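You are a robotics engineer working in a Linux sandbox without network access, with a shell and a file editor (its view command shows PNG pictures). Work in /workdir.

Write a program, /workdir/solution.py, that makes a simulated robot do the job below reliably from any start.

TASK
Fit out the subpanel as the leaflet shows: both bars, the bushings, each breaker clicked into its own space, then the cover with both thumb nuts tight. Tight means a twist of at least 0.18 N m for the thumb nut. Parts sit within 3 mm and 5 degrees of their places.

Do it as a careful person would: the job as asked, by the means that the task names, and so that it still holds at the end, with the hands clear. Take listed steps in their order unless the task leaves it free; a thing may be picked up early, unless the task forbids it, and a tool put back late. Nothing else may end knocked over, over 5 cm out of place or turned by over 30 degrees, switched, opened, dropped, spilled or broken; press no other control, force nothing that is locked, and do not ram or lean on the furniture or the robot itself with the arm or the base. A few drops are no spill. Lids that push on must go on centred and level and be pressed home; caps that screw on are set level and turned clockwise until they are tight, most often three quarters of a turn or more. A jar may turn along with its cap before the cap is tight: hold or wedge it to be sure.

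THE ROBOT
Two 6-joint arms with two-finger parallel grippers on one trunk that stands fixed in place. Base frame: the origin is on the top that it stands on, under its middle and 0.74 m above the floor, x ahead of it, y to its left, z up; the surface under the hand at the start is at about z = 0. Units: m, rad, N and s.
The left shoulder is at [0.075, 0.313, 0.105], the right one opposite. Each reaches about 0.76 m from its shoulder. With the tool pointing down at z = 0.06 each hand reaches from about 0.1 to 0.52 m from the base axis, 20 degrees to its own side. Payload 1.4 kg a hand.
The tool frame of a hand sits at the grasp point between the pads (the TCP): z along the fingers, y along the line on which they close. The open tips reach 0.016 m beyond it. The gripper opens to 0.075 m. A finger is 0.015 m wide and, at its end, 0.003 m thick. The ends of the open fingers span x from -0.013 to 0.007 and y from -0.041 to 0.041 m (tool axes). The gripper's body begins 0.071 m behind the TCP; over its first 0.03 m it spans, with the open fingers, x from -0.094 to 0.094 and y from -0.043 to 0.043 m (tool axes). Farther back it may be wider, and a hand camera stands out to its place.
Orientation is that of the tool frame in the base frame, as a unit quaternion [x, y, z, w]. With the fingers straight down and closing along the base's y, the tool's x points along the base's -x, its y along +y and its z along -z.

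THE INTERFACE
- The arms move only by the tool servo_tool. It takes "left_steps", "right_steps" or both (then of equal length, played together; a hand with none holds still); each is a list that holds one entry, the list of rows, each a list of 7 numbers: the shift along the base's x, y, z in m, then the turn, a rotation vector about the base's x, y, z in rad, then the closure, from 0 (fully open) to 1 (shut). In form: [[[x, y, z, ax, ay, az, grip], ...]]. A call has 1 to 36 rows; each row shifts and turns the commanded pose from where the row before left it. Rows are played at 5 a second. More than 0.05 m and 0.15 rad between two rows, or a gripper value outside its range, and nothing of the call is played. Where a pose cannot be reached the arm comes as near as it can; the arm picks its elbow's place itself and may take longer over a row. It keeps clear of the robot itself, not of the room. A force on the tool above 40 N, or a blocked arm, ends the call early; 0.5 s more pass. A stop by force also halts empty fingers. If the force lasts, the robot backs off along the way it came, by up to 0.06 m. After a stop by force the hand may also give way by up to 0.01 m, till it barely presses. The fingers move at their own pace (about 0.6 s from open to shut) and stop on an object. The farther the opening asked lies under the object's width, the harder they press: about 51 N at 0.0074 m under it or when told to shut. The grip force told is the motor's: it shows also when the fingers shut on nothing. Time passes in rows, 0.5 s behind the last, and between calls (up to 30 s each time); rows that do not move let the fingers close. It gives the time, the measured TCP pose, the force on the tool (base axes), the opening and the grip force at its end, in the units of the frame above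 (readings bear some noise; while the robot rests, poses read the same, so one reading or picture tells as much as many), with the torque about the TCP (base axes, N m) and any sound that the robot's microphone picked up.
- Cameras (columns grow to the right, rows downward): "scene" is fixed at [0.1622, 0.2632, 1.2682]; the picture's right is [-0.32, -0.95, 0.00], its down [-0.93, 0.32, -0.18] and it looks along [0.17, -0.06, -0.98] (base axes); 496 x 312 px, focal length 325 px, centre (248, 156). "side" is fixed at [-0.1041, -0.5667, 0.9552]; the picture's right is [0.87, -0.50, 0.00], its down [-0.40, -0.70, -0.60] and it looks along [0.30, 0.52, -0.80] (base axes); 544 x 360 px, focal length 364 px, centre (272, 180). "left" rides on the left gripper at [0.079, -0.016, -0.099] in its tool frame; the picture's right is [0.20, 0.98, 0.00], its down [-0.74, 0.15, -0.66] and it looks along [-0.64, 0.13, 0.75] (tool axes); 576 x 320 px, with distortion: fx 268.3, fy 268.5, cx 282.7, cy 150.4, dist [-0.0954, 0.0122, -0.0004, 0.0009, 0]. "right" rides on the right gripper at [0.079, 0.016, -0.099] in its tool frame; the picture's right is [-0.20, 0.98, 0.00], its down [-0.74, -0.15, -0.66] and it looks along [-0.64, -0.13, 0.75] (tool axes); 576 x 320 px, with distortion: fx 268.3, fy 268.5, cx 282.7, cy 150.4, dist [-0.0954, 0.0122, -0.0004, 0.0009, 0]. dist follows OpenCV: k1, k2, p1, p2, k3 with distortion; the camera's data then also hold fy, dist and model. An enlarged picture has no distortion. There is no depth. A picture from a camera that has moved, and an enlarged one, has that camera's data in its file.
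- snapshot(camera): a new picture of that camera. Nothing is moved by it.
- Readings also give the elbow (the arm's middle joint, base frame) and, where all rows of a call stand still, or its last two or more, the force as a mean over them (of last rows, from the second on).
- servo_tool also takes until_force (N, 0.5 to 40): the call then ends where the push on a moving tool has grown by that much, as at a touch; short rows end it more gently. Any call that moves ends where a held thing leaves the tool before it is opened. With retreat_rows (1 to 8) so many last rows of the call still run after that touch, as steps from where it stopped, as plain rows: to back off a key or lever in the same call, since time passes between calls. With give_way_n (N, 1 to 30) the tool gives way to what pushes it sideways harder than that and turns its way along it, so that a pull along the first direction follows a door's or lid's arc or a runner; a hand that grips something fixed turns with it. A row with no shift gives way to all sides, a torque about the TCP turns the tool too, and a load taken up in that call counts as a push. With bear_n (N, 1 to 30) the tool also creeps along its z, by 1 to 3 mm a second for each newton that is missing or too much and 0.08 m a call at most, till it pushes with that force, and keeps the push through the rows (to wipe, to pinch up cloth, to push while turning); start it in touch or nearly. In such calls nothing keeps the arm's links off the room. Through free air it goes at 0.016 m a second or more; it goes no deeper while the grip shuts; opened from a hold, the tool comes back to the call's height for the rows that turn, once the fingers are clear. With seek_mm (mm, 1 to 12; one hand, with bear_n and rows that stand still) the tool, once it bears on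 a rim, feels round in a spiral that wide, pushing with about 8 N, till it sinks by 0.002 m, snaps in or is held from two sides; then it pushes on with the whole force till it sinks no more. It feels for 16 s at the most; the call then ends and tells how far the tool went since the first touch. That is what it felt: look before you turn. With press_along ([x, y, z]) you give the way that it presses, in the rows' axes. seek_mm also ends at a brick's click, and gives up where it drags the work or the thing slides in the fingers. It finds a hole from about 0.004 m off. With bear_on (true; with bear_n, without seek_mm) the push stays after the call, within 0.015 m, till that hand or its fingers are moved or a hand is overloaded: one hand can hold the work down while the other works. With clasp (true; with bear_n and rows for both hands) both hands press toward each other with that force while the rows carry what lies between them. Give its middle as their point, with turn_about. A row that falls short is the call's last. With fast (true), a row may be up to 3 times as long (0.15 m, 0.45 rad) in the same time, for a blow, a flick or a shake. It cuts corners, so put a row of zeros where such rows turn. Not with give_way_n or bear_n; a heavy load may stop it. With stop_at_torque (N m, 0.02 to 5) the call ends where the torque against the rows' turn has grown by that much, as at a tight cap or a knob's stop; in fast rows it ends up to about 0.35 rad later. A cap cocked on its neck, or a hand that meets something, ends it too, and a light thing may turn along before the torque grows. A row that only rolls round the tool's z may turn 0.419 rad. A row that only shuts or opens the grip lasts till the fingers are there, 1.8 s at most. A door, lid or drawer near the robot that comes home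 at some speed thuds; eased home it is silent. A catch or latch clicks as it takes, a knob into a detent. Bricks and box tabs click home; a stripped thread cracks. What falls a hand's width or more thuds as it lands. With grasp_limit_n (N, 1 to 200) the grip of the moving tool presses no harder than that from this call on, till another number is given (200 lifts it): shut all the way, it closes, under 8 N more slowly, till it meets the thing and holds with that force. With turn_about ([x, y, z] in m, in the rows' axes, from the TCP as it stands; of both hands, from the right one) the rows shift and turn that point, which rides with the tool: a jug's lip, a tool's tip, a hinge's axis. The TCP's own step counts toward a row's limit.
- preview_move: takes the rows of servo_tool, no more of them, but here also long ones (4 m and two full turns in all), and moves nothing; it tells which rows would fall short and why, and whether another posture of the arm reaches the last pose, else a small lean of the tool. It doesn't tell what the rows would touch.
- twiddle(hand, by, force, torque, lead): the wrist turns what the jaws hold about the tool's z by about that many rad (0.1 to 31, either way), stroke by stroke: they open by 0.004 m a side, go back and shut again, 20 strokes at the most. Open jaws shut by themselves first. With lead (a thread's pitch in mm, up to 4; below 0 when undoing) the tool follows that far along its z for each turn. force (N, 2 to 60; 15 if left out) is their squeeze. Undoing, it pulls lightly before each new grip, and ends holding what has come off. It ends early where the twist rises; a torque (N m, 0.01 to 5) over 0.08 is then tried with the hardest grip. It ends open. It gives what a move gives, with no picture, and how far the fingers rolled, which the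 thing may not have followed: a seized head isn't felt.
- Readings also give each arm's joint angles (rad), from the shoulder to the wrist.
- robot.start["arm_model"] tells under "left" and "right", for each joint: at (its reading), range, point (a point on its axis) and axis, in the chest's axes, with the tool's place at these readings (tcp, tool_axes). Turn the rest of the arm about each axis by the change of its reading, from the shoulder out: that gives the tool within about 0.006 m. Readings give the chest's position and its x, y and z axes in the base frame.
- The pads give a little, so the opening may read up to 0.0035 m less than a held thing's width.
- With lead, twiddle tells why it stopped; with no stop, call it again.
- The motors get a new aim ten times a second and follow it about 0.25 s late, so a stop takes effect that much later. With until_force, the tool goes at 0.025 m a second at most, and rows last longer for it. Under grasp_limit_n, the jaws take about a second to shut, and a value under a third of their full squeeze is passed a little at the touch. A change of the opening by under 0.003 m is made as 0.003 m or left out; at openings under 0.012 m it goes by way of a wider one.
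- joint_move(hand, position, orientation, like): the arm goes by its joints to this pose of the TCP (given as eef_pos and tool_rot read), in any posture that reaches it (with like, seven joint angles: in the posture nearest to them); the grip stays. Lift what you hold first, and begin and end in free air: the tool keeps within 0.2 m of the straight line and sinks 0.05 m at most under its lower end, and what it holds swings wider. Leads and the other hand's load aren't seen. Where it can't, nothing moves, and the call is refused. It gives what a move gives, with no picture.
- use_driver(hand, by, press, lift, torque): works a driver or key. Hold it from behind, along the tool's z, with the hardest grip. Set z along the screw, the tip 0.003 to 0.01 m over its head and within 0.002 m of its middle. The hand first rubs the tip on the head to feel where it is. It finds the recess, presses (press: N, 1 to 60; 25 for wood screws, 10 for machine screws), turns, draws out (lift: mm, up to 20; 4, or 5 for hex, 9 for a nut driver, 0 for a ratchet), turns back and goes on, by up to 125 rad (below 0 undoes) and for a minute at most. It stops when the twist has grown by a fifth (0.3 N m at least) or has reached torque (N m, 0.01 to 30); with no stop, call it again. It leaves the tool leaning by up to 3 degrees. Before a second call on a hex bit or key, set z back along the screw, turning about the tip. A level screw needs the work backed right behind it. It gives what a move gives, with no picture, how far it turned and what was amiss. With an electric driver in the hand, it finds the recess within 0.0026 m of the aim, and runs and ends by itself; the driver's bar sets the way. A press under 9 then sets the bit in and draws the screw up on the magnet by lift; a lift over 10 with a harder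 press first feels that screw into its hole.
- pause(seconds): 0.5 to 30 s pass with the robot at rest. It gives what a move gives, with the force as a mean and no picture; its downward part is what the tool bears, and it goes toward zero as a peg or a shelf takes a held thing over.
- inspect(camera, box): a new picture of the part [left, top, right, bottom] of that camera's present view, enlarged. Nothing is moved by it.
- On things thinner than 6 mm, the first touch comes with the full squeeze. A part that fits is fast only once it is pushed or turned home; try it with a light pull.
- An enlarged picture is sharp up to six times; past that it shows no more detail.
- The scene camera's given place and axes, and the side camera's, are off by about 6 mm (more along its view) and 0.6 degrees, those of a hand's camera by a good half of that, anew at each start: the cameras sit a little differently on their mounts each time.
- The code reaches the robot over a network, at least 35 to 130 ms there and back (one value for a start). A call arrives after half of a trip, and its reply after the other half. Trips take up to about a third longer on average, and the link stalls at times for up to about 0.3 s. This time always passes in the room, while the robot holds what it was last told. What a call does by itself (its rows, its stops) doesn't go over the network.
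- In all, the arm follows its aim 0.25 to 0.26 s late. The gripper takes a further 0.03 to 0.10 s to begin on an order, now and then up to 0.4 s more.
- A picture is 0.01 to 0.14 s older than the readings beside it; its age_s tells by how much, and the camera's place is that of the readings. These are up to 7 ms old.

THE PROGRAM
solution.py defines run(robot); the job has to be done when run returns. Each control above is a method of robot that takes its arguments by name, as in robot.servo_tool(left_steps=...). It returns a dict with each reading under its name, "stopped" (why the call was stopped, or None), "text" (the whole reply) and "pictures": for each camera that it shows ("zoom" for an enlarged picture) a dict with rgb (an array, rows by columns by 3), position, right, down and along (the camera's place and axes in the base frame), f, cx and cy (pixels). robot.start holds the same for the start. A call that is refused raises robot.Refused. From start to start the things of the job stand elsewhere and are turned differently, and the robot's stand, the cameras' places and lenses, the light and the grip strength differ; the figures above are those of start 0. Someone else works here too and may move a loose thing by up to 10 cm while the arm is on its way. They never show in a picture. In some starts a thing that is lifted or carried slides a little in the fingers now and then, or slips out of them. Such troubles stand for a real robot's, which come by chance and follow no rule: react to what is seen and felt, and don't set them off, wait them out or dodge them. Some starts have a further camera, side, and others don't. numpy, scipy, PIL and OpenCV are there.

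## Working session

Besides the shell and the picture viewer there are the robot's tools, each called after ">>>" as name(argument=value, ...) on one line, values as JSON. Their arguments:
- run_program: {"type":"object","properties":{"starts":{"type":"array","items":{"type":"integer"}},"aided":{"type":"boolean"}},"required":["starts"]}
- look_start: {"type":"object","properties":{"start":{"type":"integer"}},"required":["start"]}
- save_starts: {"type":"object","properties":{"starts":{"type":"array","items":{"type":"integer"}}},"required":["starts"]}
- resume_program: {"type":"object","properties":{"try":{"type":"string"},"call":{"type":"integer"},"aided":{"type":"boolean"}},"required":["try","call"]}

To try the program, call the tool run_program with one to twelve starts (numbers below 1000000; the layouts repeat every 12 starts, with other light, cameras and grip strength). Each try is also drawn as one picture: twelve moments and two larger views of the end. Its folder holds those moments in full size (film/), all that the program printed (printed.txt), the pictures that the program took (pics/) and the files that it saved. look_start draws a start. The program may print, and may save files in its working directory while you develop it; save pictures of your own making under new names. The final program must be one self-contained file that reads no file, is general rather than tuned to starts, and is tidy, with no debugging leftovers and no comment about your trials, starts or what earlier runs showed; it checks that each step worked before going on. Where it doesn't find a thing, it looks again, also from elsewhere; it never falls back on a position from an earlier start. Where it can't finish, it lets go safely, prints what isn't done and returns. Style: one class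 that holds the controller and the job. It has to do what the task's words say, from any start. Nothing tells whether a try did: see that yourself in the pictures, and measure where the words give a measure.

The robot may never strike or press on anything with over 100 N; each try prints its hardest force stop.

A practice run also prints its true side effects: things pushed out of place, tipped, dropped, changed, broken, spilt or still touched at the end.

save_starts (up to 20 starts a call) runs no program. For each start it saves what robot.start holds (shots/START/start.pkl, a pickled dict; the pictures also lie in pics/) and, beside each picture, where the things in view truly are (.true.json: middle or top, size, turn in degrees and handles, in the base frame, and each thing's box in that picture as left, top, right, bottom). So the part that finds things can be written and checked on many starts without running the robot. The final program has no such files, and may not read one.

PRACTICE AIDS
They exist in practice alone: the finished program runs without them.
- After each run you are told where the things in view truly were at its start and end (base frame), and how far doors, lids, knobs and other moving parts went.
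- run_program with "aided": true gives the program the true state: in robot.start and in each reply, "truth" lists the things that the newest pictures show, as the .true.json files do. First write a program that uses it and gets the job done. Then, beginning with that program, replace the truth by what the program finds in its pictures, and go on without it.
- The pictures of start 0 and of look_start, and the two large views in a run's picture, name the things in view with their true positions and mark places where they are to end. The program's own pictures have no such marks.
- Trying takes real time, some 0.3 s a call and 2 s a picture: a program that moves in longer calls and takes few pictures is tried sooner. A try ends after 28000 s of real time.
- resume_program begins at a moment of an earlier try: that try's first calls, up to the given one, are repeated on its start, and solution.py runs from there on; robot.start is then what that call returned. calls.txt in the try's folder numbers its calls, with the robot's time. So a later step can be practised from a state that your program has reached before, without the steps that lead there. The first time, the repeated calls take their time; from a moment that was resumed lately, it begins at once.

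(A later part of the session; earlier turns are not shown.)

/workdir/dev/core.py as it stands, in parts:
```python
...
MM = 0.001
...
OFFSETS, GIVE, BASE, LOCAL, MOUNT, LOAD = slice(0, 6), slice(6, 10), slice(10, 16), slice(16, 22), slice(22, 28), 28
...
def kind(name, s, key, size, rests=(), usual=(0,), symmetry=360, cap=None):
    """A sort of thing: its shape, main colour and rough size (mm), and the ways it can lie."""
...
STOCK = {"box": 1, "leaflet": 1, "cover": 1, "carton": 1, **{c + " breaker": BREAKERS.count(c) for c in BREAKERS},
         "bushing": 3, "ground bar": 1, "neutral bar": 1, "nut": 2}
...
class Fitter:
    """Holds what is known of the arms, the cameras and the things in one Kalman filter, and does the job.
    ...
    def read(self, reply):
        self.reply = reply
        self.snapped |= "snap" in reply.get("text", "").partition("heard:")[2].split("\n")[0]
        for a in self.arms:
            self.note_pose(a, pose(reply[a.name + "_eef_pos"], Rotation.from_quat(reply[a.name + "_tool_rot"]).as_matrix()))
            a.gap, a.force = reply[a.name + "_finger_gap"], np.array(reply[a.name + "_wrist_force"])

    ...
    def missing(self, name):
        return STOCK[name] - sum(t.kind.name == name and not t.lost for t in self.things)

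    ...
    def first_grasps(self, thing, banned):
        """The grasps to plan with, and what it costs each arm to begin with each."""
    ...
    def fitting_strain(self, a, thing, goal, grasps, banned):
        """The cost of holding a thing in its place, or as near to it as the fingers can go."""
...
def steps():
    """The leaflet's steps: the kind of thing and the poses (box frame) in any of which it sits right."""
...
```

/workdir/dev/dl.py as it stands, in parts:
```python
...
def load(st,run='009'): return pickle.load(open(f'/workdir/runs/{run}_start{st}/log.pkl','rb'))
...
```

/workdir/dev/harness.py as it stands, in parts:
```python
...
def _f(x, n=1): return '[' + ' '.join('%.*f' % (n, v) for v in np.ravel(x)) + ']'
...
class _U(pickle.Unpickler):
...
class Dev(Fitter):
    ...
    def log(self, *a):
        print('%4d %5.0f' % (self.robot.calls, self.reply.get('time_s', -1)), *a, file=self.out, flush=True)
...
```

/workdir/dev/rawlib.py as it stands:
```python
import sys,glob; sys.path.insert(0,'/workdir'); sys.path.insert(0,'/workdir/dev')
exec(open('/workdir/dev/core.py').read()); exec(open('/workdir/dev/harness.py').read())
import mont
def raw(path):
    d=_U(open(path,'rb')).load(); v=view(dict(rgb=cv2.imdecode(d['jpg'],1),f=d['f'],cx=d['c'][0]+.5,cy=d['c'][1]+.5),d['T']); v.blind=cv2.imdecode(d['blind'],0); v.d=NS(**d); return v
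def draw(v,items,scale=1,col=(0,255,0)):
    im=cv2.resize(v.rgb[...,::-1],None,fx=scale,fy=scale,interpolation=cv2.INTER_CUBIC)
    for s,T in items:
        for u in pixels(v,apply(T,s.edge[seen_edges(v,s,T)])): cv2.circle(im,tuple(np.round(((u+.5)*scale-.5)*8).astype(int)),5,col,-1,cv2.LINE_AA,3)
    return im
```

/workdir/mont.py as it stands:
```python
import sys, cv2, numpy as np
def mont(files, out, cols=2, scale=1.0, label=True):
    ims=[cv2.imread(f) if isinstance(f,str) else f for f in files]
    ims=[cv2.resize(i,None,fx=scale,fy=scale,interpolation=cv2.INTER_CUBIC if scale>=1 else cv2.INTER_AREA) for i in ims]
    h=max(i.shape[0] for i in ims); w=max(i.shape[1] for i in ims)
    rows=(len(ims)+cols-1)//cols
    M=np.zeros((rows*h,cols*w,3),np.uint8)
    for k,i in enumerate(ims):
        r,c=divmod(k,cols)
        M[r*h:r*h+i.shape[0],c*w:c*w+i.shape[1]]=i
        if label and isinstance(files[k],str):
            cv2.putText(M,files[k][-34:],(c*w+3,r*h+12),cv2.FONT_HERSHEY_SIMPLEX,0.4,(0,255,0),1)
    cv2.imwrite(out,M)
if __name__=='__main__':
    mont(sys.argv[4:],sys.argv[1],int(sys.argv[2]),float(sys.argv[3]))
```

>>> run_program(starts=[108,109,111,113,115,116], aided=true)

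```text
start 108: the program ran to its end; ended at 2517 s after 1720 calls; force stops 0; side effects: none; picture: runs/028_start108/film.png
truly, at the start (base frame, m): neutral bar middle [0.49, 0.297, 0.008], turned -96.0 degrees; ground bar middle [0.596, 0.421, 0.008], turned -112.0 degrees; cable bushing middle [0.636, 0.502, 0.013], turned 3.0 degrees; cable bushing middle [0.408, 0.335, 0.013], turned 31.0 degrees; cable bushing middle [0.435, 0.181, 0.013], turned -93.0 degrees; subpanel cover middle [0.355, 0.546, 0.021], turned -97.0 degrees; orange double breaker middle [0.419, -0.171, 0.025], turned -139.0 degrees; yellow breaker middle [0.207, -0.182, 0.012], turned 104.0 degrees; white breaker middle [0.496, 0.021, 0.012], turned 27.0 degrees; blue breaker middle [0.128, 0.049, 0.012], turned -124.0 degrees; yellow breaker middle [0.274, -0.424, 0.012], turned 107.0 degrees; yellow breaker middle [0.427, 0.043, 0.012], turned 178.0 degrees; white breaker middle [0.51, -0.285, 0.012], turned -170.0 degrees; thumb nut middle [0.098, -0.182, 0.008], turned 163.0 degrees; thumb nut middle [0.502, -0.064, 0.008], turned 101.0 degrees; cable staple carton middle [0.67, -0.35, 0.035], turned -99.0 degrees
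truly, at the end (base frame, m): neutral bar middle [0.49, 0.297, 0.008], turned -96.0 degrees; ground bar middle [0.245, 0.092, 0.034], turned 90.0 degrees; cable bushing middle [0.202, 0.08, 0.049], turned -90.0 degrees; cable bushing middle [0.202, 0.22, 0.049], turned -90.0 degrees; cable bushing middle [0.201, 0.15, 0.049], turned -90.0 degrees; subpanel cover middle [0.296, 0.149, 0.073], turned -90.0 degrees; orange double breaker middle [0.321, 0.226, 0.047], turned -90.0 degrees; yellow breaker middle [0.321, 0.188, 0.047], turned -90.0 degrees; white breaker middle [0.321, 0.061, 0.047], turned -90.0 degrees; blue breaker middle [0.321, 0.137, 0.047], turned -90.0 degrees; yellow breaker middle [0.321, 0.112, 0.047], turned -90.0 degrees; yellow breaker middle [0.427, 0.043, 0.012], turned 178.0 degrees; white breaker middle [0.321, 0.163, 0.047], turned -90.0 degrees; thumb nut middle [0.098, -0.182, 0.008], turned 163.0 degrees; thumb nut middle [0.502, -0.064, 0.008], turned 101.0 degrees
 a neutral bar
fitting the neutral bar: no way was found to fetch a neutral bar
fitting the neutral bar: no way was found to fetch a neutral bar
fitting the neutral bar: no way was found to fetch a neutral bar
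fitting the neutral bar: no way was found to fetch a neutral bar
fitting the neutral bar: no way was found to fetch a neutral bar
fitting the neutral bar: no way was found to fetch a neutral bar
fitting the neutral bar: no way was found to fetch a neutral bar
fitting the neutral bar: no way was found to fetch a neutral bar
fitting the neutral bar: no way was found to fetch a neutral bar
FAILED fitting the neutral bar
fitting the ground bar: the left hand was held up: None
fitting the blue breaker: the right arm was held up on its way: stopped in row 7 (right hand): the held thing left the tool; the command
fitting the yellow breaker: the left hand was held up: stopped in row 3 (left hand): the force on the tool changed by as much as was asked
fitting the yellow breaker: no way was found to fetch a yellow breaker
fitting the yellow breaker: no way was found to fetch a yellow breaker
fitting the yellow breaker: no way was found to fetch a yellow breaker
fitting the yellow breaker: no way was found to fetch a yellow breaker
fitting the yellow breaker: no way was found to fetch a yellow breaker
fitting the yellow breaker: no way was found to fetch a yellow breaker
fitting the yellow breaker: no way was found to fetch a yellow breaker
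fitting the yellow breaker: no way was found to fetch a yellow breaker
fitting the yellow breaker: no way was found to fetch a yellow breaker
FAILED fitting the yellow breaker
fitting the nut: the left arm was held up on its way: None
fitting the nut: it found no way there; nothing moved
fitting the nut: the left arm was held up on its way: None
fitting the nut: it found no way there; nothing moved
fitting the nut: the left arm was held up on its way: None
fitting the nut: it found no way there; nothing moved
fitting the nut: the left arm was held up on its way: None
fitting the nut: it found no way there; nothing moved
fitting the nut: the left arm was held up on its way: None
fitting the nut: it found no way there; nothing moved
FAILED fitting the nut
tightening the nut: the nut is not tight
tightening the nut: the nut is not tight
tightening the nut: the nut is not tight
tightening the nut: the nut is not tight
tightening the nut: the nut is not tight
tightening the nut: the nut is not tight
EXC TimeoutError('dev limit')

start 109: the program ran to its end; ended at 2488 s after 1687 calls; force stops 0; side effects: none; picture: runs/028_start109/film.png
truly, at the start (base frame, m): neutral bar middle [0.44, 0.288, 0.008], turned -57.0 degrees; ground bar middle [0.613, 0.47, 0.008], turned 139.0 degrees; cable bushing middle [0.473, 0.183, 0.013], turned 142.0 degrees; cable bushing middle [0.522, -0.051, 0.013], turned 61.0 degrees; cable bushing middle [0.425, 0.155, 0.013], turned -93.0 degrees; subpanel cover middle [0.29, 0.522, 0.019], turned 163.0 degrees; orange double breaker middle [0.315, -0.186, 0.025], turned -23.0 degrees; yellow breaker middle [0.236, -0.352, 0.012], turned -157.0 degrees; white breaker middle [0.44, -0.26, 0.012], turned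 21.0 degrees; blue breaker middle [0.131, 0.015, 0.012], turned 39.0 degrees; yellow breaker middle [0.337, -0.294, 0.012], turned 96.0 degrees; yellow breaker middle [0.145, -0.108, 0.012], turned -101.0 degrees; white breaker middle [0.472, 0.064, 0.012], turned 53.0 degrees; thumb nut middle [0.339, -0.101, 0.008], turned 121.0 degrees; thumb nut middle [0.467, -0.026, 0.008], turned 122.0 degrees; cable staple carton middle [0.67, -0.35, 0.035], turned -99.0 degrees
truly, at the end (base frame, m): neutral bar middle [0.244, 0.208, 0.034], turned -90.0 degrees; ground bar middle [0.244, 0.092, 0.034], turned 90.0 degrees; cable bushing middle [0.201, 0.22, 0.049], turned 90.0 degrees; cable bushing middle [0.202, 0.15, 0.049], turned 90.0 degrees; cable bushing middle [0.201, 0.08, 0.049], turned -90.0 degrees; subpanel cover middle [0.296, 0.15, 0.073], turned -90.0 degrees; orange double breaker middle [0.321, 0.226, 0.047], turned -90.0 degrees; yellow breaker middle [0.321, 0.087, 0.047], turned -90.0 degrees; white breaker middle [0.321, 0.163, 0.047], turned -90.0 degrees; blue breaker middle [0.321, 0.137, 0.047], turned -90.0 degrees; yellow breaker middle [0.321, 0.188, 0.047], turned -90.0 degrees; yellow breaker middle [0.321, 0.112, 0.047], turned -90.0 degrees; white breaker middle [0.321, 0.061, 0.047], turned -90.0 degrees; thumb nut middle [0.26, 0.276, 0.072], turned -68.0 degrees; thumb nut middle [0.467, -0.026, 0.008], turned 122.0 degrees
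fitting the orange breaker: a thing is not as it was thought to be
fitting the nut: no way was found to fetch a nut
fitting the nut: no way was found to fetch a nut
fitting the nut: no way was found to fetch a nut
fitting the nut: no way was found to fetch a nut
fitting the nut: no way was found to fetch a nut
fitting the nut: no way was found to fetch a nut
fitting the nut: no way was found to fetch a nut
fitting the nut: no way was found to fetch a nut
fitting the nut: no way was found to fetch a nut
fitting the nut: no way was found to fetch a nut
FAILED fitting the nut
tightening the nut: the nut is not tight
tightening the nut: the nut is not tight
tightening the nut: the nut is not tight
tightening the nut: the nut is not tight
tightening the nut: the nut is not tight
tightening the nut: the nut is not tight
tightening the nut: the nut is not tight
tightening the nut: the nut is not tight
tightening the nut: the nut is not tight
tightening the nut: the nut is not tight
FAILED tightening the nut
The subpanel is fitted out.

start 111: the program ran to its end; ended at 2662 s after 2272 calls; force stops 1, the hardest at 43 N; side effects: none; picture: runs/028_start111/film.png
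truly, at the start (base frame, m): neutral bar middle [0.534, 0.368, 0.008], turned 103.0 degrees; ground bar middle [0.537, 0.525, 0.008], turned 130.0 degrees; cable bushing middle [0.317, 0.323, 0.013], turned -128.0 degrees; cable bushing middle [0.455, 0.23, 0.013], turned 176.0 degrees; cable bushing middle [0.519, 0.181, 0.013], turned -113.0 degrees; subpanel cover middle [0.295, 0.536, 0.023], turned -134.0 degrees; orange double breaker middle [0.355, -0.218, 0.025], turned 88.0 degrees; yellow breaker middle [0.129, 0.07, 0.012], turned -168.0 degrees; white breaker middle [0.428, 0.035, 0.012], turned 55.0 degrees; blue breaker middle [0.46, -0.089, 0.012], turned 91.0 degrees; yellow breaker middle [0.214, -0.349, 0.012], turned 161.0 degrees; yellow breaker middle [0.429, 0.138, 0.012], turned -124.0 degrees; white breaker middle [0.125, -0.105, 0.012], turned 156.0 degrees; thumb nut middle [0.452, -0.219, 0.008], turned 157.0 degrees; thumb nut middle [0.284, -0.087, 0.008], turned -52.0 degrees; cable staple carton middle [0.67, -0.35, 0.035], turned -99.0 degrees
truly, at the end (base frame, m): neutral bar middle [0.243, 0.208, 0.034], turned -90.0 degrees; ground bar middle [0.204, 0.67, 0.007], turned -120.0 degrees; cable bushing middle [0.202, 0.15, 0.049], turned 90.0 degrees; cable bushing middle [0.202, 0.22, 0.049], turned 90.0 degrees; cable bushing middle [0.22, 0.065, 0.011], turned 92.0 degrees; subpanel cover middle [0.296, 0.149, 0.073], turned -90.0 degrees; orange double breaker middle [0.321, 0.226, 0.047], turned -90.0 degrees; yellow breaker middle [0.321, 0.112, 0.047], turned -90.0 degrees; white breaker middle [0.321, 0.061, 0.047], turned -90.0 degrees; blue breaker middle [0.321, 0.137, 0.047], turned -90.0 degrees; yellow breaker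 middle [0.321, 0.188, 0.047], turned -90.0 degrees; yellow breaker middle [0.321, 0.086, 0.047], turned -90.0 degrees; white breaker middle [0.321, 0.163, 0.047], turned -90.0 degrees; thumb nut middle [0.488, -0.197, 0.008], turned 101.0 degrees; thumb nut middle [0.26, 0.276, 0.072], turned 73.0 degrees; cable staple carton middle [0.671, -0.36, 0.035], turned -96.0 degrees
fitting the neutral bar: a thing is not as it was thought to be
fitting the ground bar: the ground bar does not go in
fitting the ground bar: the ground bar does not go in
fitting the ground bar: the ground bar does not go in
fitting the ground bar: the ground bar does not go in
fitting the ground bar: the ground bar does not go in
fitting the ground bar: the ground bar does not go in
fitting the ground bar: the ground bar does not go in
fitting the ground bar: the ground bar does not go in
fitting the ground bar: the ground bar does not go in
fitting the ground bar: the ground bar does not go in
FAILED fitting the ground bar
fitting the bushing: the left arm was held up on its way: stopped in row 12 (left hand): the held thing left the tool; the commande
fitting the bushing: a thing is not as it was thought to be
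fitting the bushing: no way was found to fetch a bushing
fitting the bushing: a thing is not as it was thought to be
fitting the bushing: the right arm was held up on its way: None
fitting the bushing: the right arm was held up on its way: None
fitting the bushing: the right arm was held up on its way: None
fitting the bushing: the right arm was held up on its way: None
fitting the bushing: the right arm was held up on its way: None
fitting the bushing: the right arm was held up on its way: None
fitting the bushing: the right arm was held up on its way: None
FAILED fitting the bushing
fitting the orange breaker: the right arm was held up on its way: None
fitting the orange breaker: a thing is not as it was thought to be
fitting the nut: the right arm was held up on its way: stopped in row 5 (right hand): the held thing left the tool; the command
EXC TimeoutError('dev limit')

start 113: the program ran to its end; ended at 1350 s after 1489 calls; force stops 0; side effects: none; picture: runs/028_start113/film.png
truly, at the start (base frame, m): neutral bar middle [0.458, -0.16, 0.008], turned 118.0 degrees; ground bar middle [0.551, 0.065, 0.008], turned -98.0 degrees; cable bushing middle [0.444, -0.245, 0.013], turned 2.0 degrees; cable bushing middle [0.479, -0.084, 0.013], turned -41.0 degrees; cable bushing middle [0.301, -0.517, 0.013], turned -69.0 degrees; subpanel cover middle [0.407, 0.174, 0.023], turned -35.0 degrees; orange double breaker middle [0.381, -0.548, 0.025], turned -175.0 degrees; yellow breaker middle [0.482, -0.331, 0.012], turned 105.0 degrees; white breaker middle [0.503, -0.779, 0.012], turned 31.0 degrees; blue breaker middle [0.261, -0.627, 0.012], turned 36.0 degrees; yellow breaker middle [0.181, -0.86, 0.012], turned 178.0 degrees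; yellow breaker middle [0.37, -0.705, 0.012], turned 163.0 degrees; white breaker middle [0.138, -0.706, 0.012], turned 132.0 degrees; thumb nut middle [0.259, -0.866, 0.008], turned -21.0 degrees; thumb nut middle [0.151, -0.524, 0.008], turned -63.0 degrees; leaflet middle [0.662, -0.437, 0.133], turned -94.0 degrees
truly, at the end (base frame, m): neutral bar middle [0.463, -0.157, 0.008], turned 125.0 degrees; ground bar middle [0.551, 0.065, 0.008], turned -98.0 degrees; cable bushing middle [0.444, -0.245, 0.013], turned 2.0 degrees; cable bushing middle [0.479, -0.084, 0.013], turned -41.0 degrees; cable bushing middle [0.301, -0.517, 0.013], turned -69.0 degrees; subpanel cover middle [0.407, 0.174, 0.023], turned -35.0 degrees; orange double breaker middle [0.321, -0.224, 0.047], turned -90.0 degrees; yellow breaker middle [0.321, -0.262, 0.047], turned -90.0 degrees; white breaker middle [0.321, -0.389, 0.047], turned -90.0 degrees; blue breaker middle [0.321, -0.313, 0.047], turned -90.0 degrees; yellow breaker middle [0.321, -0.363, 0.047], turned -90.0 degrees; yellow breaker middle [0.321, -0.338, 0.047], turned -90.0 degrees; white breaker middle [0.321, -0.287, 0.047], turned -90.0 degrees; thumb nut middle [0.26, -0.426, 0.072], turned -30.0 degrees; thumb nut middle [0.26, -0.174, 0.072], turned 19.0 degrees
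e bushing: a thing is not as it was thought to be
fitting the bushing: a thing is not as it was thought to be
fitting the bushing: a thing is not as it was thought to be
fitting the bushing: a thing is not as it was thought to be
fitting the bushing: a thing is not as it was thought to be
fitting the bushing: a thing is not as it was thought to be
fitting the bushing: a thing is not as it was thought to be
fitting the bushing: a thing is not as it was thought to be
FAILED fitting the bushing
fitting the bushing: a thing is not as it was thought to be
fitting the bushing: a thing is not as it was thought to be
fitting the bushing: a thing is not as it was thought to be
fitting the bushing: a thing is not as it was thought to be
fitting the bushing: a thing is not as it was thought to be
fitting the bushing: a thing is not as it was thought to be
fitting the bushing: a thing is not as it was thought to be
fitting the bushing: a thing is not as it was thought to be
fitting the bushing: a thing is not as it was thought to be
fitting the bushing: a thing is not as it was thought to be
FAILED fitting the bushing
fitting the bushing: a thing is not as it was thought to be
fitting the bushing: a thing is not as it was thought to be
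fitting the bushing: a thing is not as it was thought to be
fitting the bushing: a thing is not as it was thought to be
fitting the bushing: a thing is not as it was thought to be
fitting the bushing: a thing is not as it was thought to be
fitting the bushing: a thing is not as it was thought to be
fitting the bushing: a thing is not as it was thought to be
fitting the bushing: a thing is not as it was thought to be
fitting the bushing: a thing is not as it was thought to be
FAILED fitting the bushing
fitting the cover: no way was found to fetch a cover
fitting the cover: no way was found to fetch a cover
fitting the cover: no way was found to fetch a cover
fitting the cover: no way was found to fetch a cover
fitting the cover: no way was found to fetch a cover
fitting the cover: no way was found to fetch a cover
fitting the cover: no way was found to fetch a cover
fitting the cover: no way was found to fetch a cover
fitting the cover: no way was found to fetch a cover
fitting the cover: no way was found to fetch a cover
FAILED fitting the cover
fitting the nut: a thing is not as it was thought to be
fitting the nut: the fingers did not close on the nut
fitting the nut: a thing is not as it was thought to be
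The subpanel is fitted out.

start 115: the program ran to its end; ended at 2535 s after 1899 calls; force stops 0; side effects: none; picture: runs/028_start115/film.png
truly, at the start (base frame, m): neutral bar middle [0.46, 0.076, 0.008], turned -77.0 degrees; ground bar middle [0.568, 0.033, 0.008], turned -15.0 degrees; cable bushing middle [0.497, -0.156, 0.013], turned -54.0 degrees; cable bushing middle [0.5, -0.039, 0.013], turned 124.0 degrees; cable bushing middle [0.446, -0.44, 0.013], turned 162.0 degrees; subpanel cover middle [0.271, 0.075, 0.023], turned -63.0 degrees; orange double breaker middle [0.508, -0.564, 0.025], turned 18.0 degrees; yellow breaker middle [0.439, -0.242, 0.012], turned -168.0 degrees; white breaker middle [0.259, -0.498, 0.012], turned 130.0 degrees; blue breaker middle [0.033, -0.527, 0.012], turned -70.0 degrees; yellow breaker middle [0.373, -0.708, 0.012], turned -1.0 degrees; yellow breaker middle [0.401, -0.555, 0.012], turned -179.0 degrees; white breaker middle [0.093, -0.645, 0.012], turned 59.0 degrees; thumb nut middle [0.216, -0.83, 0.008], turned 142.0 degrees; thumb nut middle [0.378, -0.79, 0.008], turned 18.0 degrees; leaflet middle [0.655, -0.265, 0.133], turned -92.0 degrees
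truly, at the end (base frame, m): neutral bar middle [0.46, 0.076, 0.008], turned -77.0 degrees; ground bar middle [0.245, -0.358, 0.034], turned 90.0 degrees; cable bushing middle [0.201, -0.3, 0.049], turned 90.0 degrees; cable bushing middle [0.202, -0.37, 0.049], turned -90.0 degrees; cable bushing middle [0.201, -0.23, 0.049], turned -90.0 degrees; subpanel cover middle [0.271, 0.075, 0.023], turned -63.0 degrees; orange double breaker middle [0.321, -0.224, 0.047], turned -90.0 degrees; yellow breaker middle [0.321, -0.338, 0.047], turned -90.0 degrees; white breaker middle [0.321, -0.389, 0.047], turned -90.0 degrees; blue breaker middle [0.034, -0.525, 0.012], turned -69.0 degrees; yellow breaker middle [0.321, -0.262, 0.047], turned -90.0 degrees; yellow breaker middle [0.321, -0.363, 0.047], turned -90.0 degrees; white breaker middle [0.321, -0.287, 0.047], turned -90.0 degrees; thumb nut middle [0.216, -0.83, 0.008], turned 142.0 degrees; thumb nut middle [0.378, -0.79, 0.008], turned 18.0 degrees; leaflet middle [0.662, -0.263, 0.133], turned -90.0 degrees
 thought to be
fitting the blue breaker: a thing is not as it was thought to be
fitting the blue breaker: a thing is not as it was thought to be
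fitting the blue breaker: a thing is not as it was thought to be
fitting the blue breaker: a thing is not as it was thought to be
fitting the blue breaker: a thing is not as it was thought to be
fitting the blue breaker: a thing is not as it was thought to be
fitting the blue breaker: a thing is not as it was thought to be
fitting the blue breaker: a thing is not as it was thought to be
FAILED fitting the blue breaker
fitting the yellow breaker: a thing is not as it was thought to be
fitting the cover: a thing is not as it was thought to be
fitting the cover: a thing is not as it was thought to be
fitting the cover: a thing is not as it was thought to be
fitting the cover: a thing is not as it was thought to be
fitting the cover: a thing is not as it was thought to be
fitting the cover: a thing is not as it was thought to be
fitting the cover: a thing is not as it was thought to be
fitting the cover: a thing is not as it was thought to be
fitting the cover: a thing is not as it was thought to be
fitting the cover: a thing is not as it was thought to be
FAILED fitting the cover
fitting the nut: no way was found to fetch a nut
fitting the nut: no way was found to fetch a nut
fitting the nut: no way was found to fetch a nut
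fitting the nut: no way was found to fetch a nut
fitting the nut: no way was found to fetch a nut
fitting the nut: no way was found to fetch a nut
fitting the nut: no way was found to fetch a nut
fitting the nut: no way was found to fetch a nut
fitting the nut: no way was found to fetch a nut
fitting the nut: no way was found to fetch a nut
FAILED fitting the nut
tightening the nut: the nut is not tight
tightening the nut: the nut is not tight
fitting the nut: no way was found to fetch a nut
fitting the nut: no way was found to fetch a nut
fitting the nut: no way was found to fetch a nut
fitting the nut: no way was found to fetch a nut
fitting the nut: no way was found to fetch a nut
fitting the nut: no way was found to fetch a nut
fitting the nut: no way was found to fetch a nut
fitting the nut: no way was found to fetch a nut
fitting the nut: no way was found to fetch a nut
fitting the nut: no way was found to fetch a nut
FAILED fitting the nut
tightening the nut: the nut is not tight
tightening the nut: the nut is not tight
tightening the nut: the nut is not tight
EXC TimeoutError('dev limit')

start 116: the program ran to its end; ended at 1340 s after 1507 calls; force stops 0; side effects: none; picture: runs/028_start116/film.png
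truly, at the start (base frame, m): neutral bar middle [0.527, 0.785, 0.008], turned -132.0 degrees; ground bar middle [0.578, 0.688, 0.008], turned 2.0 degrees; cable bushing middle [0.492, 0.27, 0.013], turned 132.0 degrees; cable bushing middle [0.474, 0.669, 0.013], turned 177.0 degrees; cable bushing middle [0.424, 0.529, 0.013], turned 108.0 degrees; subpanel cover middle [0.28, 0.672, 0.023], turned -92.0 degrees; orange double breaker middle [0.035, -0.111, 0.025], turned -111.0 degrees; yellow breaker middle [0.447, 0.376, 0.012], turned 3.0 degrees; white breaker middle [0.13, 0.049, 0.012], turned -55.0 degrees; blue breaker middle [0.331, -0.159, 0.012], turned -147.0 degrees; yellow breaker middle [0.308, 0.103, 0.012], turned 82.0 degrees; yellow breaker middle [0.427, 0.173, 0.012], turned -89.0 degrees; white breaker middle [0.409, 0.041, 0.012], turned -91.0 degrees; thumb nut middle [0.319, 0.179, 0.008], turned 0.0 degrees; thumb nut middle [0.309, 0.026, 0.008], turned 150.0 degrees; cable staple carton middle [0.67, -0.15, 0.035], turned -99.0 degrees
truly, at the end (base frame, m): neutral bar middle [0.097, 0.701, 0.008], turned -137.0 degrees; ground bar middle [0.244, 0.291, 0.034], turned 90.0 degrees; cable bushing middle [0.201, 0.35, 0.049], turned -90.0 degrees; cable bushing middle [0.202, 0.28, 0.049], turned 90.0 degrees; cable bushing middle [0.201, 0.42, 0.049], turned 90.0 degrees; subpanel cover middle [0.296, 0.35, 0.073], turned -90.0 degrees; orange double breaker middle [0.321, 0.426, 0.047], turned -90.0 degrees; yellow breaker middle [0.447, 0.376, 0.012], turned 3.0 degrees; white breaker middle [0.321, 0.261, 0.047], turned -90.0 degrees; blue breaker middle [0.331, -0.159, 0.012], turned -147.0 degrees; yellow breaker middle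 [0.321, 0.388, 0.047], turned -90.0 degrees; yellow breaker middle [0.427, 0.173, 0.012], turned -89.0 degrees; white breaker middle [0.409, 0.041, 0.012], turned -91.0 degrees; thumb nut middle [0.26, 0.224, 0.072], turned 44.0 degrees; thumb nut middle [0.26, 0.476, 0.072], turned 60.0 degrees
thdraw: the left arm was held up on its way: None
withdraw: the left arm was held up on its way: None
withdraw: the left arm was held up on its way: None
withdraw: the left arm was held up on its way: None
withdraw: the left arm was held up on its way: None
withdraw: the left arm was held up on its way: None
withdraw: the left arm was held up on its way: None
withdraw: the left arm was held up on its way: None
withdraw: the left arm was held up on its way: None
withdraw: the left arm was held up on its way: None
fitting the yellow breaker: no way was found to fetch a yellow breaker
fitting the yellow breaker: no way was found to fetch a yellow breaker
fitting the yellow breaker: no way was found to fetch a yellow breaker
fitting the yellow breaker: no way was found to fetch a yellow breaker
fitting the yellow breaker: no way was found to fetch a yellow breaker
fitting the yellow breaker: no way was found to fetch a yellow breaker
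fitting the yellow breaker: no way was found to fetch a yellow breaker
fitting the yellow breaker: no way was found to fetch a yellow breaker
fitting the yellow breaker: no way was found to fetch a yellow breaker
fitting the yellow breaker: no way was found to fetch a yellow breaker
FAILED fitting the yellow breaker
withdraw: the left arm was held up on its way: None
withdraw: the left arm was held up on its way: None
withdraw: the left arm was held up on its way: None
withdraw: the left arm was held up on its way: None
withdraw: the left arm was held up on its way: None
withdraw: the left arm was held up on its way: None
withdraw: the left arm was held up on its way: None
withdraw: the left arm was held up on its way: None
withdraw: the left arm was held up on its way: None
withdraw: the left arm was held up on its way: None
fitting the white breaker: the left arm was held up on its way: None
fitting the white breaker: the left arm was held up on its way: None
fitting the white breaker: the left arm was held up on its way: None
fitting the white breaker: the left arm was held up on its way: None
fitting the white breaker: the left arm was held up on its way: None
fitting the white breaker: the left arm was held up on its way: None
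fitting the white breaker: the left arm was held up on its way: stopped in row 5 (left hand): the held thing left the tool; the commanded
fitting the white breaker: the right arm was held up on its way: stopped in row 14 (right hand): the held thing left the tool; the comman
The subpanel is fitted out.
```

```bash
cd /workdir; cat > dev/sm.sh <<'E'
#!/bin/bash
# summary of a run: repeated troubles are counted
for d in "$@"; do for f in /workdir/runs/$d*/log.txt; do echo "== $f"; grep -h "TROUBLE\|DROP\|FLIP\|FAILED\|SLID\|MARK end\|Traceback\|sits False" $f | sed 's/!! TROUBLE //; s/fitting the //; s/RuntimeError//; s/== MARK //' | cut -c1-${W:-120} | awk '{k=$0; sub(/^ *[0-9]+ +[0-9]+ /,"",k); if(k==p){n++}else{if(n)printf(" x%d",n+1); if(NR>1)print ""; printf("%s",$0); n=0}; p=k} END{if(n)printf(" x%d",n+1); print ""}' | head -${N:-25}; done; done
E
N=14 dev/sm.sh 028; grep -h "CAL" runs/028*/log.txt | cut -c1-170 | head -9; grep -h "MARK end" runs/028*/log.txt
```

```text
== /workdir/runs/028_start108/log.txt
  94   161 neutral bar ('no way was found to fetch a neutral bar') x10
 175   161 FAILED neutral bar real 249 cpu 64 pics 149 rss 611
 196   209 ground bar ('the left hand was held up: None')
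 598   693 DROP blue breaker [122 -0 116] box [295 148] stopped in row 7 (ri of 18
 598   693 blue breaker ('the right arm was held up on its way: stopped in row 7 (right hand): the held thing left the t
 755   890 yellow breaker ("the left hand was held up: stopped in row 3 (left hand): the force on the tool changed by as
 765   891 yellow breaker ('no way was found to fetch a yellow breaker') x9
 837   891 FAILED yellow breaker real 947 cpu 127 pics 455 rss 611
 972  1065 nut ('the left arm was held up on its way: None') x5
1019  1086 FAILED nut real 1128 cpu 146 pics 539 rss 611
1138  1333   FIT sits False [0.0 0.0 1.0] [-0.0 -0.0 0.0]
1138  1333 tightening the nut ('the nut is not tight')
1251  1561   FIT sits False [0.0 0.0 1.0] [-0.0 -0.0 0.0]
1251  1561 tightening the nut ('the nut is not tight')
== /workdir/runs/028_start109/log.txt
 265   340 orange breaker ('a thing is not as it was thought to be')
 857  1102 nut ('no way was found to fetch a nut') x10
 938  1102 FAILED nut real 1126 cpu 89 pics 393 rss 611
1011  1259   FIT sits False [-0.0 0.0 1.0] [0.0 -0.0 -0.0]
1011  1259 tightening the nut ('the nut is not tight')
1085  1394   FIT sits False [-0.0 0.0 1.0] [0.0 -0.0 -0.0]
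1085  1394 tightening the nut ('the nut is not tight')
1161  1530   FIT sits False [-0.0 0.0 1.0] [0.0 -0.0 -0.0]
1161  1530 tightening the nut ('the nut is not tight')
1234  1665   FIT sits False [-0.0 0.0 1.0] [0.0 -0.0 -0.0]
1234  1665 tightening the nut ('the nut is not tight')
1309  1800   FIT sits False [-0.0 0.0 1.0] [0.0 -0.0 -0.0]
1309  1800 tightening the nut ('the nut is not tight')
1384  1936   FIT sits False [-0.0 0.0 1.0] [0.0 -0.0 -0.0]
== /workdir/runs/028_start111/log.txt
  97   149 neutral bar ('a thing is not as it was thought to be')
 245   277 ground bar ('the ground bar does not go in') x3
 446   431   SLID [-1.4 0.5 -1.2][0.4 4.8 0.6]
 537   511 ground bar ('the ground bar does not go in') x7
1049   897 FAILED ground bar real 1030 cpu 86 pics 302 rss 655
1115   960 DROP bushing [222 144 142] box [293 150] stopped in row 12 (l of 14
1115   960 bushing ('the left arm was held up on its way: stopped in row 12 (left hand): the held thing left the tool; t
1288  1289 bushing ('a thing is not as it was thought to be')
1433  1549 bushing ('no way was found to fetch a bushing')
1562  1819 bushing ('a thing is not as it was thought to be')
1572  1828 bushing ('the right arm was held up on its way: None') x7
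1638  1858 FAILED bushing real 1821 cpu 190 pics 647 rss 655
1648  1865 orange breaker ('the right arm was held up on its way: None')
1661  1872   FLIP orange breaker
== /workdir/runs/028_start113/log.txt
 103   174 neutral bar ('no way was found to fetch a neutral bar') x10
 184   174 FAILED neutral bar real 274 cpu 83 pics 158 rss 617
 196   208 ground bar ('a thing is not as it was thought to be') x10
 304   251 FAILED ground bar real 351 cpu 102 pics 258 rss 617
 317   267 bushing ('a thing is not as it was thought to be') x10
 416   314 FAILED bushing real 443 cpu 133 pics 358 rss 617
 427   319 bushing ('a thing is not as it was thought to be') x10
 526   362 FAILED bushing real 515 cpu 159 pics 458 rss 617
 537   367 bushing ('a thing is not as it was thought to be') x10
 636   410 FAILED bushing real 590 cpu 186 pics 558 rss 617
1136   944 cover ('no way was found to fetch a cover') x10
1217   944 FAILED cover real 1159 cpu 233 pics 818 rss 617
1229   964 nut ('a thing is not as it was thought to be')
1248   977 nut ('the fingers did not close on the nut')
== /workdir/runs/028_start115/log.txt
  92   171 neutral bar ('no way was found to fetch a neutral bar') x10
 173   171 FAILED neutral bar real 305 cpu 106 pics 149 rss 621
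 239   290 bushing ('a thing is not as it was thought to be') x2
 568   652 DROP blue breaker [22 -504 46] box [294 -305] stopped in row 2 (ri of 2
 568   652 blue breaker ('the right hand was held up: stopped in row 2 (right hand): the held thing left the tool; the c
 584   679 blue breaker ('a thing is not as it was thought to be') x9
 687   753 FAILED blue breaker real 885 cpu 205 pics 415 rss 622
 712   789 yellow breaker ('a thing is not as it was thought to be')
 932  1027 cover ('a thing is not as it was thought to be') x10
1031  1062 FAILED cover real 1242 cpu 254 pics 601 rss 622
1040  1062 nut ('no way was found to fetch a nut') x10
1121  1062 FAILED nut real 1303 cpu 279 pics 691 rss 622
1230  1315   FIT sits False [-0.0 -0.0 1.0] [-0.0 -0.0 -0.0]
1230  1315 tightening the nut ('the nut is not tight')
== /workdir/runs/028_start116/log.txt
  74   131 DROP neutral bar [50 627 130] box [299 351] stopped in row 18 (l of 22
  74   131 neutral bar ('the left arm was held up on its way: stopped in row 18 (left hand): the held thing left the too
  85   133 neutral bar ('no way was found to fetch a neutral bar') x9
 157   133 FAILED neutral bar real 200 cpu 51 pics 125 rss 611
 188   188 ground bar ('a thing is not as it was thought to be')
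 355   341 orange breaker ('the right hand was held up: None')
 369   360 orange breaker ('a thing is not as it was thought to be')
 536   556 white breaker ('the left hand was held up: None') x10
 662   604 FAILED white breaker real 701 cpu 120 pics 398 rss 611
 666   606 withdraw ('the left hand was held up: None') x8
 703   634 withdraw ('the left arm was held up on its way: None') x2
 705   636 FAILED withdraw real 738 cpu 126 pics 414 rss 611
 714   636 blue breaker ('no way was found to fetch a blue breaker') x10
 796   638 FAILED blue breaker real 782 cpu 138 pics 504 rss 611
1720  2517 CAL left [0.02 0.96 -0.58 4.56 0.67 0.98 0.04 0.09 0.35 0.62] [19.5 -0.2 -6.6][0.1 -1.6 0.0] [0.3 0.7 -10.4][-0.1 -0.1 0.1]
1720  2517 CAL right [-0.15 -0.15 -0.21 2.31 -0.52 -0.19 0.04 0.09 0.43 0.67] [8.9 -4.8 -1.6][-0.4 -0.3 -0.0] [0.2 1.1 2.7][-0.1 -0.5 -0.3]
1720  2517 CAL scene [-3.4 -2.1 -4.7][0.2 -0.1 -0.4] box [294.7 148.0 0.1][-0.0 -0.1 -0.2]
1687  2488 CAL left [0.60 0.34 -0.13 0.57 0.70 1.52 0.03 0.10 0.30 0.47] [6.3 -1.1 -1.2][0.2 -1.0 0.0] [-3.1 0.3 3.2][0.1 -0.2 0.2]
1687  2488 CAL right [-0.50 0.58 -0.71 -2.08 -2.70 1.27 0.04 0.06 0.42 0.72] [-5.2 -5.2 -1.1][-0.2 -1.1 -0.0] [1.8 5.6 1.1][-0.3 -0.2 -0.1]
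1687  2488 CAL scene [-5.6 -1.9 -4.5][-0.3 0.5 -0.1] box [296.2 150.2 0.1][-0.0 -0.0 0.4]
2272  2662 CAL left [0.31 0.31 -0.43 4.31 -0.36 1.11 0.04 0.15 0.47 1.23] [18.2 -2.2 -2.2][0.0 -1.0 0.0] [0.2 -0.9 8.3][-0.2 -0.4 0.3]
2272  2662 CAL right [0.28 0.27 0.00 0.04 0.00 -4.74 0.03 0.10 0.41 0.62] [3.8 0.1 -0.3][-0.1 -0.9 0.0] [0.1 2.7 1.9][-0.2 0.3 -0.1]
2272  2662 CAL scene [4.1 -4.3 -7.2][-0.2 -0.4 0.2] box [293.8 150.1 0.2][0.0 -0.1 0.2]
1720  2517 == MARK end real 2033 cpu 151 pics 550 rss 611
1687  2488 == MARK end real 1974 cpu 96 pics 413 rss 611
2272  2662 == MARK end real 2548 cpu 248 pics 864 rss 655
1489  1350 == MARK end real 1558 cpu 248 pics 888 rss 617
1899  2535 == MARK end real 2247 cpu 308 pics 791 rss 622
1507  1340 == MARK end real 1578 cpu 219 pics 878 rss 611
```

```bash
cd /workdir/dev; cat >> rawlib.py <<'E'
class _R:
    Refused=KeyError; truth=None; calls=0
def state(run,call=None):
    n,s=run.split('_'); ps=sorted(glob.glob(f'/workdir/runs/{int(n):03d}_start{s}/state_*.pkl'),key=lambda p:int(p.split('_')[-1][:-4]))
    if call=='all': return [int(p.split('_')[-1][:-4]) for p in ps]
    F=Fitter.__new__(Fitter); F.__dict__.update(_U(open([p for p in ps if p.endswith(f'_{call}.pkl')][0],'rb')).load()); F.robot=_R(); return F
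def pic(run,call):
    n,s=run.split('_'); return raw(f'/workdir/runs/{int(n):03d}_start{s}/raw/{call}.pkl')
E
cat > /tmp/t.py <<'E'
exec(open('/workdir/dev/rawlib.py').read())
for run in ('28_108','28_111','28_109','28_116'):
    c=state(run,'all')
    for k in (c[0],c[2],c[5],c[9],c[12]):
        F=state(run,k); print(run,k,*[_f(F.x[a.slot][MOUNT][:3]/MM)+_f(np.sqrt(np.diag(F.P))[a.slot][MOUNT][:3]/MM) for a in F.arms])
for run,k in (('28_108',175),('28_113',184),('28_115',173),('28_116',157)):
    F=state(run,k); ts=[t for t in F.things if t.kind.name=='neutral bar']; print(run,[(_f(t.T[:3,3]/MM),_f(t.T[2,:3]),t.lost) for t in ts],[n for n in STOCK if F.missing(n)])
    for t in ts:
        g,b=F.first_grasps(t,[]); print('  begin',np.isfinite(b).sum(1),b.min(1),'goal',[[F.fitting_strain(a,t,F.box.T@s,g,[]).min() for a in F.arms] for s in steps()[0][1]])
E
python3 /tmp/t.py
```

```text
28_108 85 [-0.2 -0.8 -8.3][0.8 0.9 1.0] [-0.7 1.5 2.3][0.8 0.9 1.0]
28_108 250 [0.2 0.7 -10.7][0.5 0.6 0.6] [-0.6 1.3 2.4][0.8 0.9 1.0]
28_108 355 [0.2 0.7 -10.5][0.4 0.5 0.4] [-0.6 1.3 2.4][0.8 0.9 1.0]
28_108 687 [0.1 0.8 -10.5][0.3 0.4 0.4] [0.2 1.2 2.7][0.3 0.4 0.4]
28_108 923 [0.2 0.7 -10.5][0.3 0.4 0.3] [0.2 1.1 2.7][0.3 0.4 0.3]
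28_111 85 [-1.0 1.0 5.5][0.7 0.9 1.0] [0.2 2.6 2.1][0.8 1.1 1.1]
28_111 1049 [0.5 -1.9 8.5][0.3 0.3 0.3] [0.2 2.7 2.0][0.8 1.1 1.1]
28_111 1275 [0.3 -1.4 8.4][0.3 0.3 0.2] [0.3 3.2 1.7][0.8 0.7 0.7]
28_111 1825 [0.2 -1.1 8.4][0.2 0.2 0.2] [0.1 2.6 1.8][0.4 0.4 0.4]
28_111 2030 [0.2 -1.0 8.3][0.2 0.2 0.2] [0.1 2.7 1.9][0.3 0.3 0.3]
28_109 50 [-3.3 -0.3 3.2][0.7 0.8 1.0] [1.3 5.1 0.6][0.9 1.0 1.1]
28_109 146 [-3.3 0.1 3.4][0.4 0.5 0.6] [1.3 5.2 0.5][0.9 0.9 1.1]
28_109 252 [-3.2 0.2 3.3][0.3 0.4 0.5] [1.6 5.4 0.2][0.5 0.7 0.8]
28_109 508 [-3.2 0.3 3.2][0.3 0.4 0.4] [1.7 5.6 1.0][0.4 0.5 0.4]
28_109 700 [-3.1 0.3 3.2][0.2 0.3 0.3] [1.8 5.5 1.1][0.3 0.4 0.3]
28_116 52 [0.5 -0.8 1.0][0.8 1.1 1.2] [2.9 -1.2 0.0][0.9 1.0 1.2]
28_116 221 [0.3 -0.9 0.9][0.5 0.6 0.6] [2.9 -1.3 0.0][0.9 0.9 1.2]
28_116 339 [0.0 -1.0 0.7][0.4 0.5 0.4] [2.9 -1.3 0.0][0.9 0.9 1.2]
28_116 705 [-0.1 -1.2 0.6][0.3 0.3 0.3] [2.4 -1.7 0.4][0.6 0.6 0.7]
28_116 915 [-0.1 -1.1 0.6][0.3 0.3 0.3] [2.4 -1.7 0.4][0.6 0.6 0.7]
28_108 [('[659.9 16.8 -0.0]', '[-0.0 0.0 1.0]', False)] ['leaflet']
  begin [0 0] [inf inf] goal [[np.float64(0.3667993185708723), np.float64(0.7109922040769727)], [np.float64(0.3667993185708723), np.float64(0.7109922040769696)]]
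28_113 [('[572.0 583.5 7.0]', '[0.0 -1.0 0.0]', False)] ['carton']
  begin [1 0] [0.162   inf] goal [[np.float64(inf), np.float64(0.3895756145603648)], [np.float64(inf), np.float64(0.3895756145603666)]]
28_115 [('[653.1 -319.8 7.0]', '[0.0 -1.0 0.0]', False)] ['leaflet', 'carton']
  begin [0 2] [   inf 0.4206] goal [[np.float64(0.941810185051501), np.float64(0.3768197316327927)], [np.float64(0.941810185051501), np.float64(0.3768197316327901)]]
28_116 [('[-93.7 650.2 17.6]', '[-0.0 -0.0 -1.0]', False)] []
  begin [1 0] [0.07  inf] goal [[np.float64(0.39362283578544155), np.float64(inf)], [np.float64(0.3936228357854441), np.float64(inf)]]
```

```bash
cd /workdir; grep -h "ADOPT\|False" runs/028_start113/log.txt | sed -n '18,34p' | cut -c1-140; echo; grep -h "^ *\(9[0-9][0-9]\) " runs/028_start115/log.txt | grep "ADOPT\|False" | head -8 | cut -c1-140; grep -h "^ *\(5[6-9][0-9]\) " runs/028_start115/log.txt | grep "ADOPT\|False\|mv" | head -22 | cut -c1-140
```

```text
  92   155   ADOPT neutral bar [573 583 7] up [-0.0 -1.0 -0.0] score 1.67
 196   208   obs yebr T False n286 m0.78 s1 [0.9 0.1 0.1][0.1 -0.0 0.1] j1.43 sh0.72 true-err [3 -3 0] tilt 90
 208   213   obs yebr T False n300 m0.77 s1 [0.6 0.0 -0.1][0.1 -0.1 0.0] j1.44 sh0.72 true-err [3 -3 0] tilt 90
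 220   218   obs yebr T False n266 m0.81 s1 [0.6 0.1 0.3][0.1 -0.1 0.1] j1.49 sh0.65 true-err [3 -3 0] tilt 90
 232   223   obs yebr T False n257 m0.81 s1 [0.7 0.0 0.1][0.1 -0.1 0.1] j1.53 sh0.63 true-err [3 -2 0] tilt 90
 244   227   obs yebr T False n263 m0.78 s1 [0.5 0.0 -0.3][0.1 -0.0 0.0] j1.40 sh0.64 true-err [3 -2 0] tilt 90
 256   232   obs yebr T False n296 m0.82 s1 [0.5 0.0 -0.3][0.2 -0.1 0.0] j1.50 sh0.72 true-err [3 -2 0] tilt 90
 268   237   obs yebr T False n277 m0.78 s1 [0.2 0.0 -0.6][0.2 0.0 0.0] j1.43 sh0.68 true-err [3 -2 0] tilt 90
 280   241   obs yebr T False n281 m0.78 s1 [0.5 0.0 -0.6][0.2 0.1 0.0] j1.43 sh0.68 true-err [3 -2 0] tilt 90
 292   246   obs yebr T False n292 m0.71 s1 [0.0 -0.0 -0.6][0.2 0.0 0.0] j1.31 sh0.71 true-err [3 -2 0] tilt 90
 304   251   obs yebr T False n260 m0.79 s1 [0.4 0.0 -0.2][0.1 -0.0 0.0] j1.49 sh0.63 true-err [3 -2 0] tilt 90
 317   267   obs nu T False n98 m0.37 s3 [0.6 -0.1 0.2][0.0 -0.0 0.3] j1.23 sh1.00 true-err [293 389 -1] tilt 0
 317   267   obs nu T False n98 m0.40 s0 [-0.1 0.1 -0.2][0.0 0.1 0.5] j1.29 sh1.00 true-err [324 333 -1] tilt 0
 326   267   obs nu T False n99 m0.50 s0 [0.0 0.0 -0.0][-0.0 -0.0 -0.0] j1.34 sh1.00 true-err [324 333 -1] tilt 0
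 326   267   ADOPT nut [262 -874 0] up [0.0 -0.0 1.0] score 2.25
 328   273   obs nu T False n98 m0.36 s2 [0.5 -0.2 0.0][0.0 -0.0 0.1] j1.22 sh1.00 true-err [293 389 -1] tilt 0
 339   278   obs nu T False n98 m0.35 s2 [0.5 -0.0 0.1][0.0 -0.0 0.6] j1.21 sh1.00 true-err [292 389 -1] tilt 0

 932  1027   obs blbr T False n325 m0.13 s0 [0.1 0.0 -0.6][-0.1 -0.1 -0.0] j0.18 sh1.00 true-err [-125 651 0] tilt 90
 943  1031   obs blbr T False n320 m0.13 s0 [0.1 0.4 -0.4][-0.0 -0.0 -0.1] j0.16 sh1.00 true-err [-125 651 0] tilt 90
 954  1035   obs blbr T False n325 m0.13 s1 [0.3 1.4 -1.0][-0.0 -0.1 -0.1] j0.14 sh1.00 true-err [-125 651 0] tilt 90
 965  1039   obs blbr T False n324 m0.16 s10 [-0.5 -0.9 4.8][0.2 0.5 0.1] j0.28 sh0.99 true-err [-124 651 0] tilt 90
 976  1043   obs blbr T False n321 m0.14 s13 [-0.5 -1.0 5.5][0.2 0.6 0.2] j0.26 sh0.99 true-err [-124 651 0] tilt 90
 987  1046   obs blbr T False n319 m0.16 s8 [-0.6 -2.0 3.8][0.2 0.4 0.3] j0.28 sh0.99 true-err [-124 651 0] tilt 90
 998  1050   obs blbr T False n324 m0.16 s12 [-0.5 -1.0 5.1][0.2 0.5 0.1] j0.28 sh1.00 true-err [-124 651 0] tilt 90
 561   646   mv r 22 [22.2 -500.6 67.2] miss [0.6 2.0 3.2][0.8 -0.1 0.2] F [-0 -1 1] gap 50.3    
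 564   648   mv r 3 [22.2 -503.2 40.4] miss [-0.3 1.0 -0.4][-0.0 0.0 -0.2] F [-0 0 1] gap 50.3  {'until_force': 22}  
 565   649   mv r 2 [21.6 -504.5 24.9] miss [-0.8 -0.3 0.2][-0.0 -0.0 -0.1] F [-1 0 0] gap 50.3  {'until_force': 20}  
 566   650   mv r 1 [22.8 -503.9 18.5] miss [0.5 0.3 -0.3][0.1 -0.0 0.3] F [-2 -0 1] gap 50.3    
 567   651   mv r 1 [22.7 -504.3 18.4] miss [-0.1 -0.4 -0.1][0.0 0.1 -0.2] F [0 -1 0] gap 39.5    
 568   652   mv r 2 [21.7 -503.9 46.2] miss [-1.3 -0.0 -1.8][-0.0 0.1 -0.2] F [2 0 -2] gap 0.0   stopped in row 2 (right hand): the held thi
 569   653   mv r 1 [21.7 -504.4 46.6] miss [0.1 -0.1 0.0][-0.0 0.0 0.0] F [1 1 -1] gap 19.9    
 570   655   mv r 3 [21.8 -504.5 76.4] miss [0.1 -0.1 -0.2][-0.1 0.1 0.1] F [-0 0 0] gap 19.9    
 579   655   ADOPT blue breaker [-58 113 12] up [0.0 -1.0 0.0] score 1.42
 580   662   mv r 11 [-18.5 -559.8 253.2] miss [0.6 0.1 -0.2][-0.1 -0.1 0.1] F [-1 -2 2] gap 19.9    
 582   678   mv l 70 [-110.5 133.6 67.2] miss [0.6 0.3 -0.2][-0.3 0.0 0.2] F [0 0 0] gap 26.0    
 583   679   mv l 1 [-110.6 133.9 66.8] miss [-0.1 0.3 -0.4][-0.0 -0.1 -0.1] F [-1 -1 0] gap 50.2    
 584   679   obs blbr T False n197 m0.05 s0 [0.5 0.5 -0.2][-0.0 -0.1 -0.2] j-0.02 sh0.95 true-err [-125 650 0] tilt 90
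 594   683   mv l 5 [-110.3 132.1 67.1] miss [0.9 -1.1 -0.2][-0.2 -0.1 0.2] F [0 1 -1] gap 50.2    
 595   683   obs blbr T False n199 m0.05 s0 [0.7 -0.5 -0.3][-0.0 -0.1 -0.1] j-0.01 sh0.95 true-err [-125 650 0] tilt 90
```

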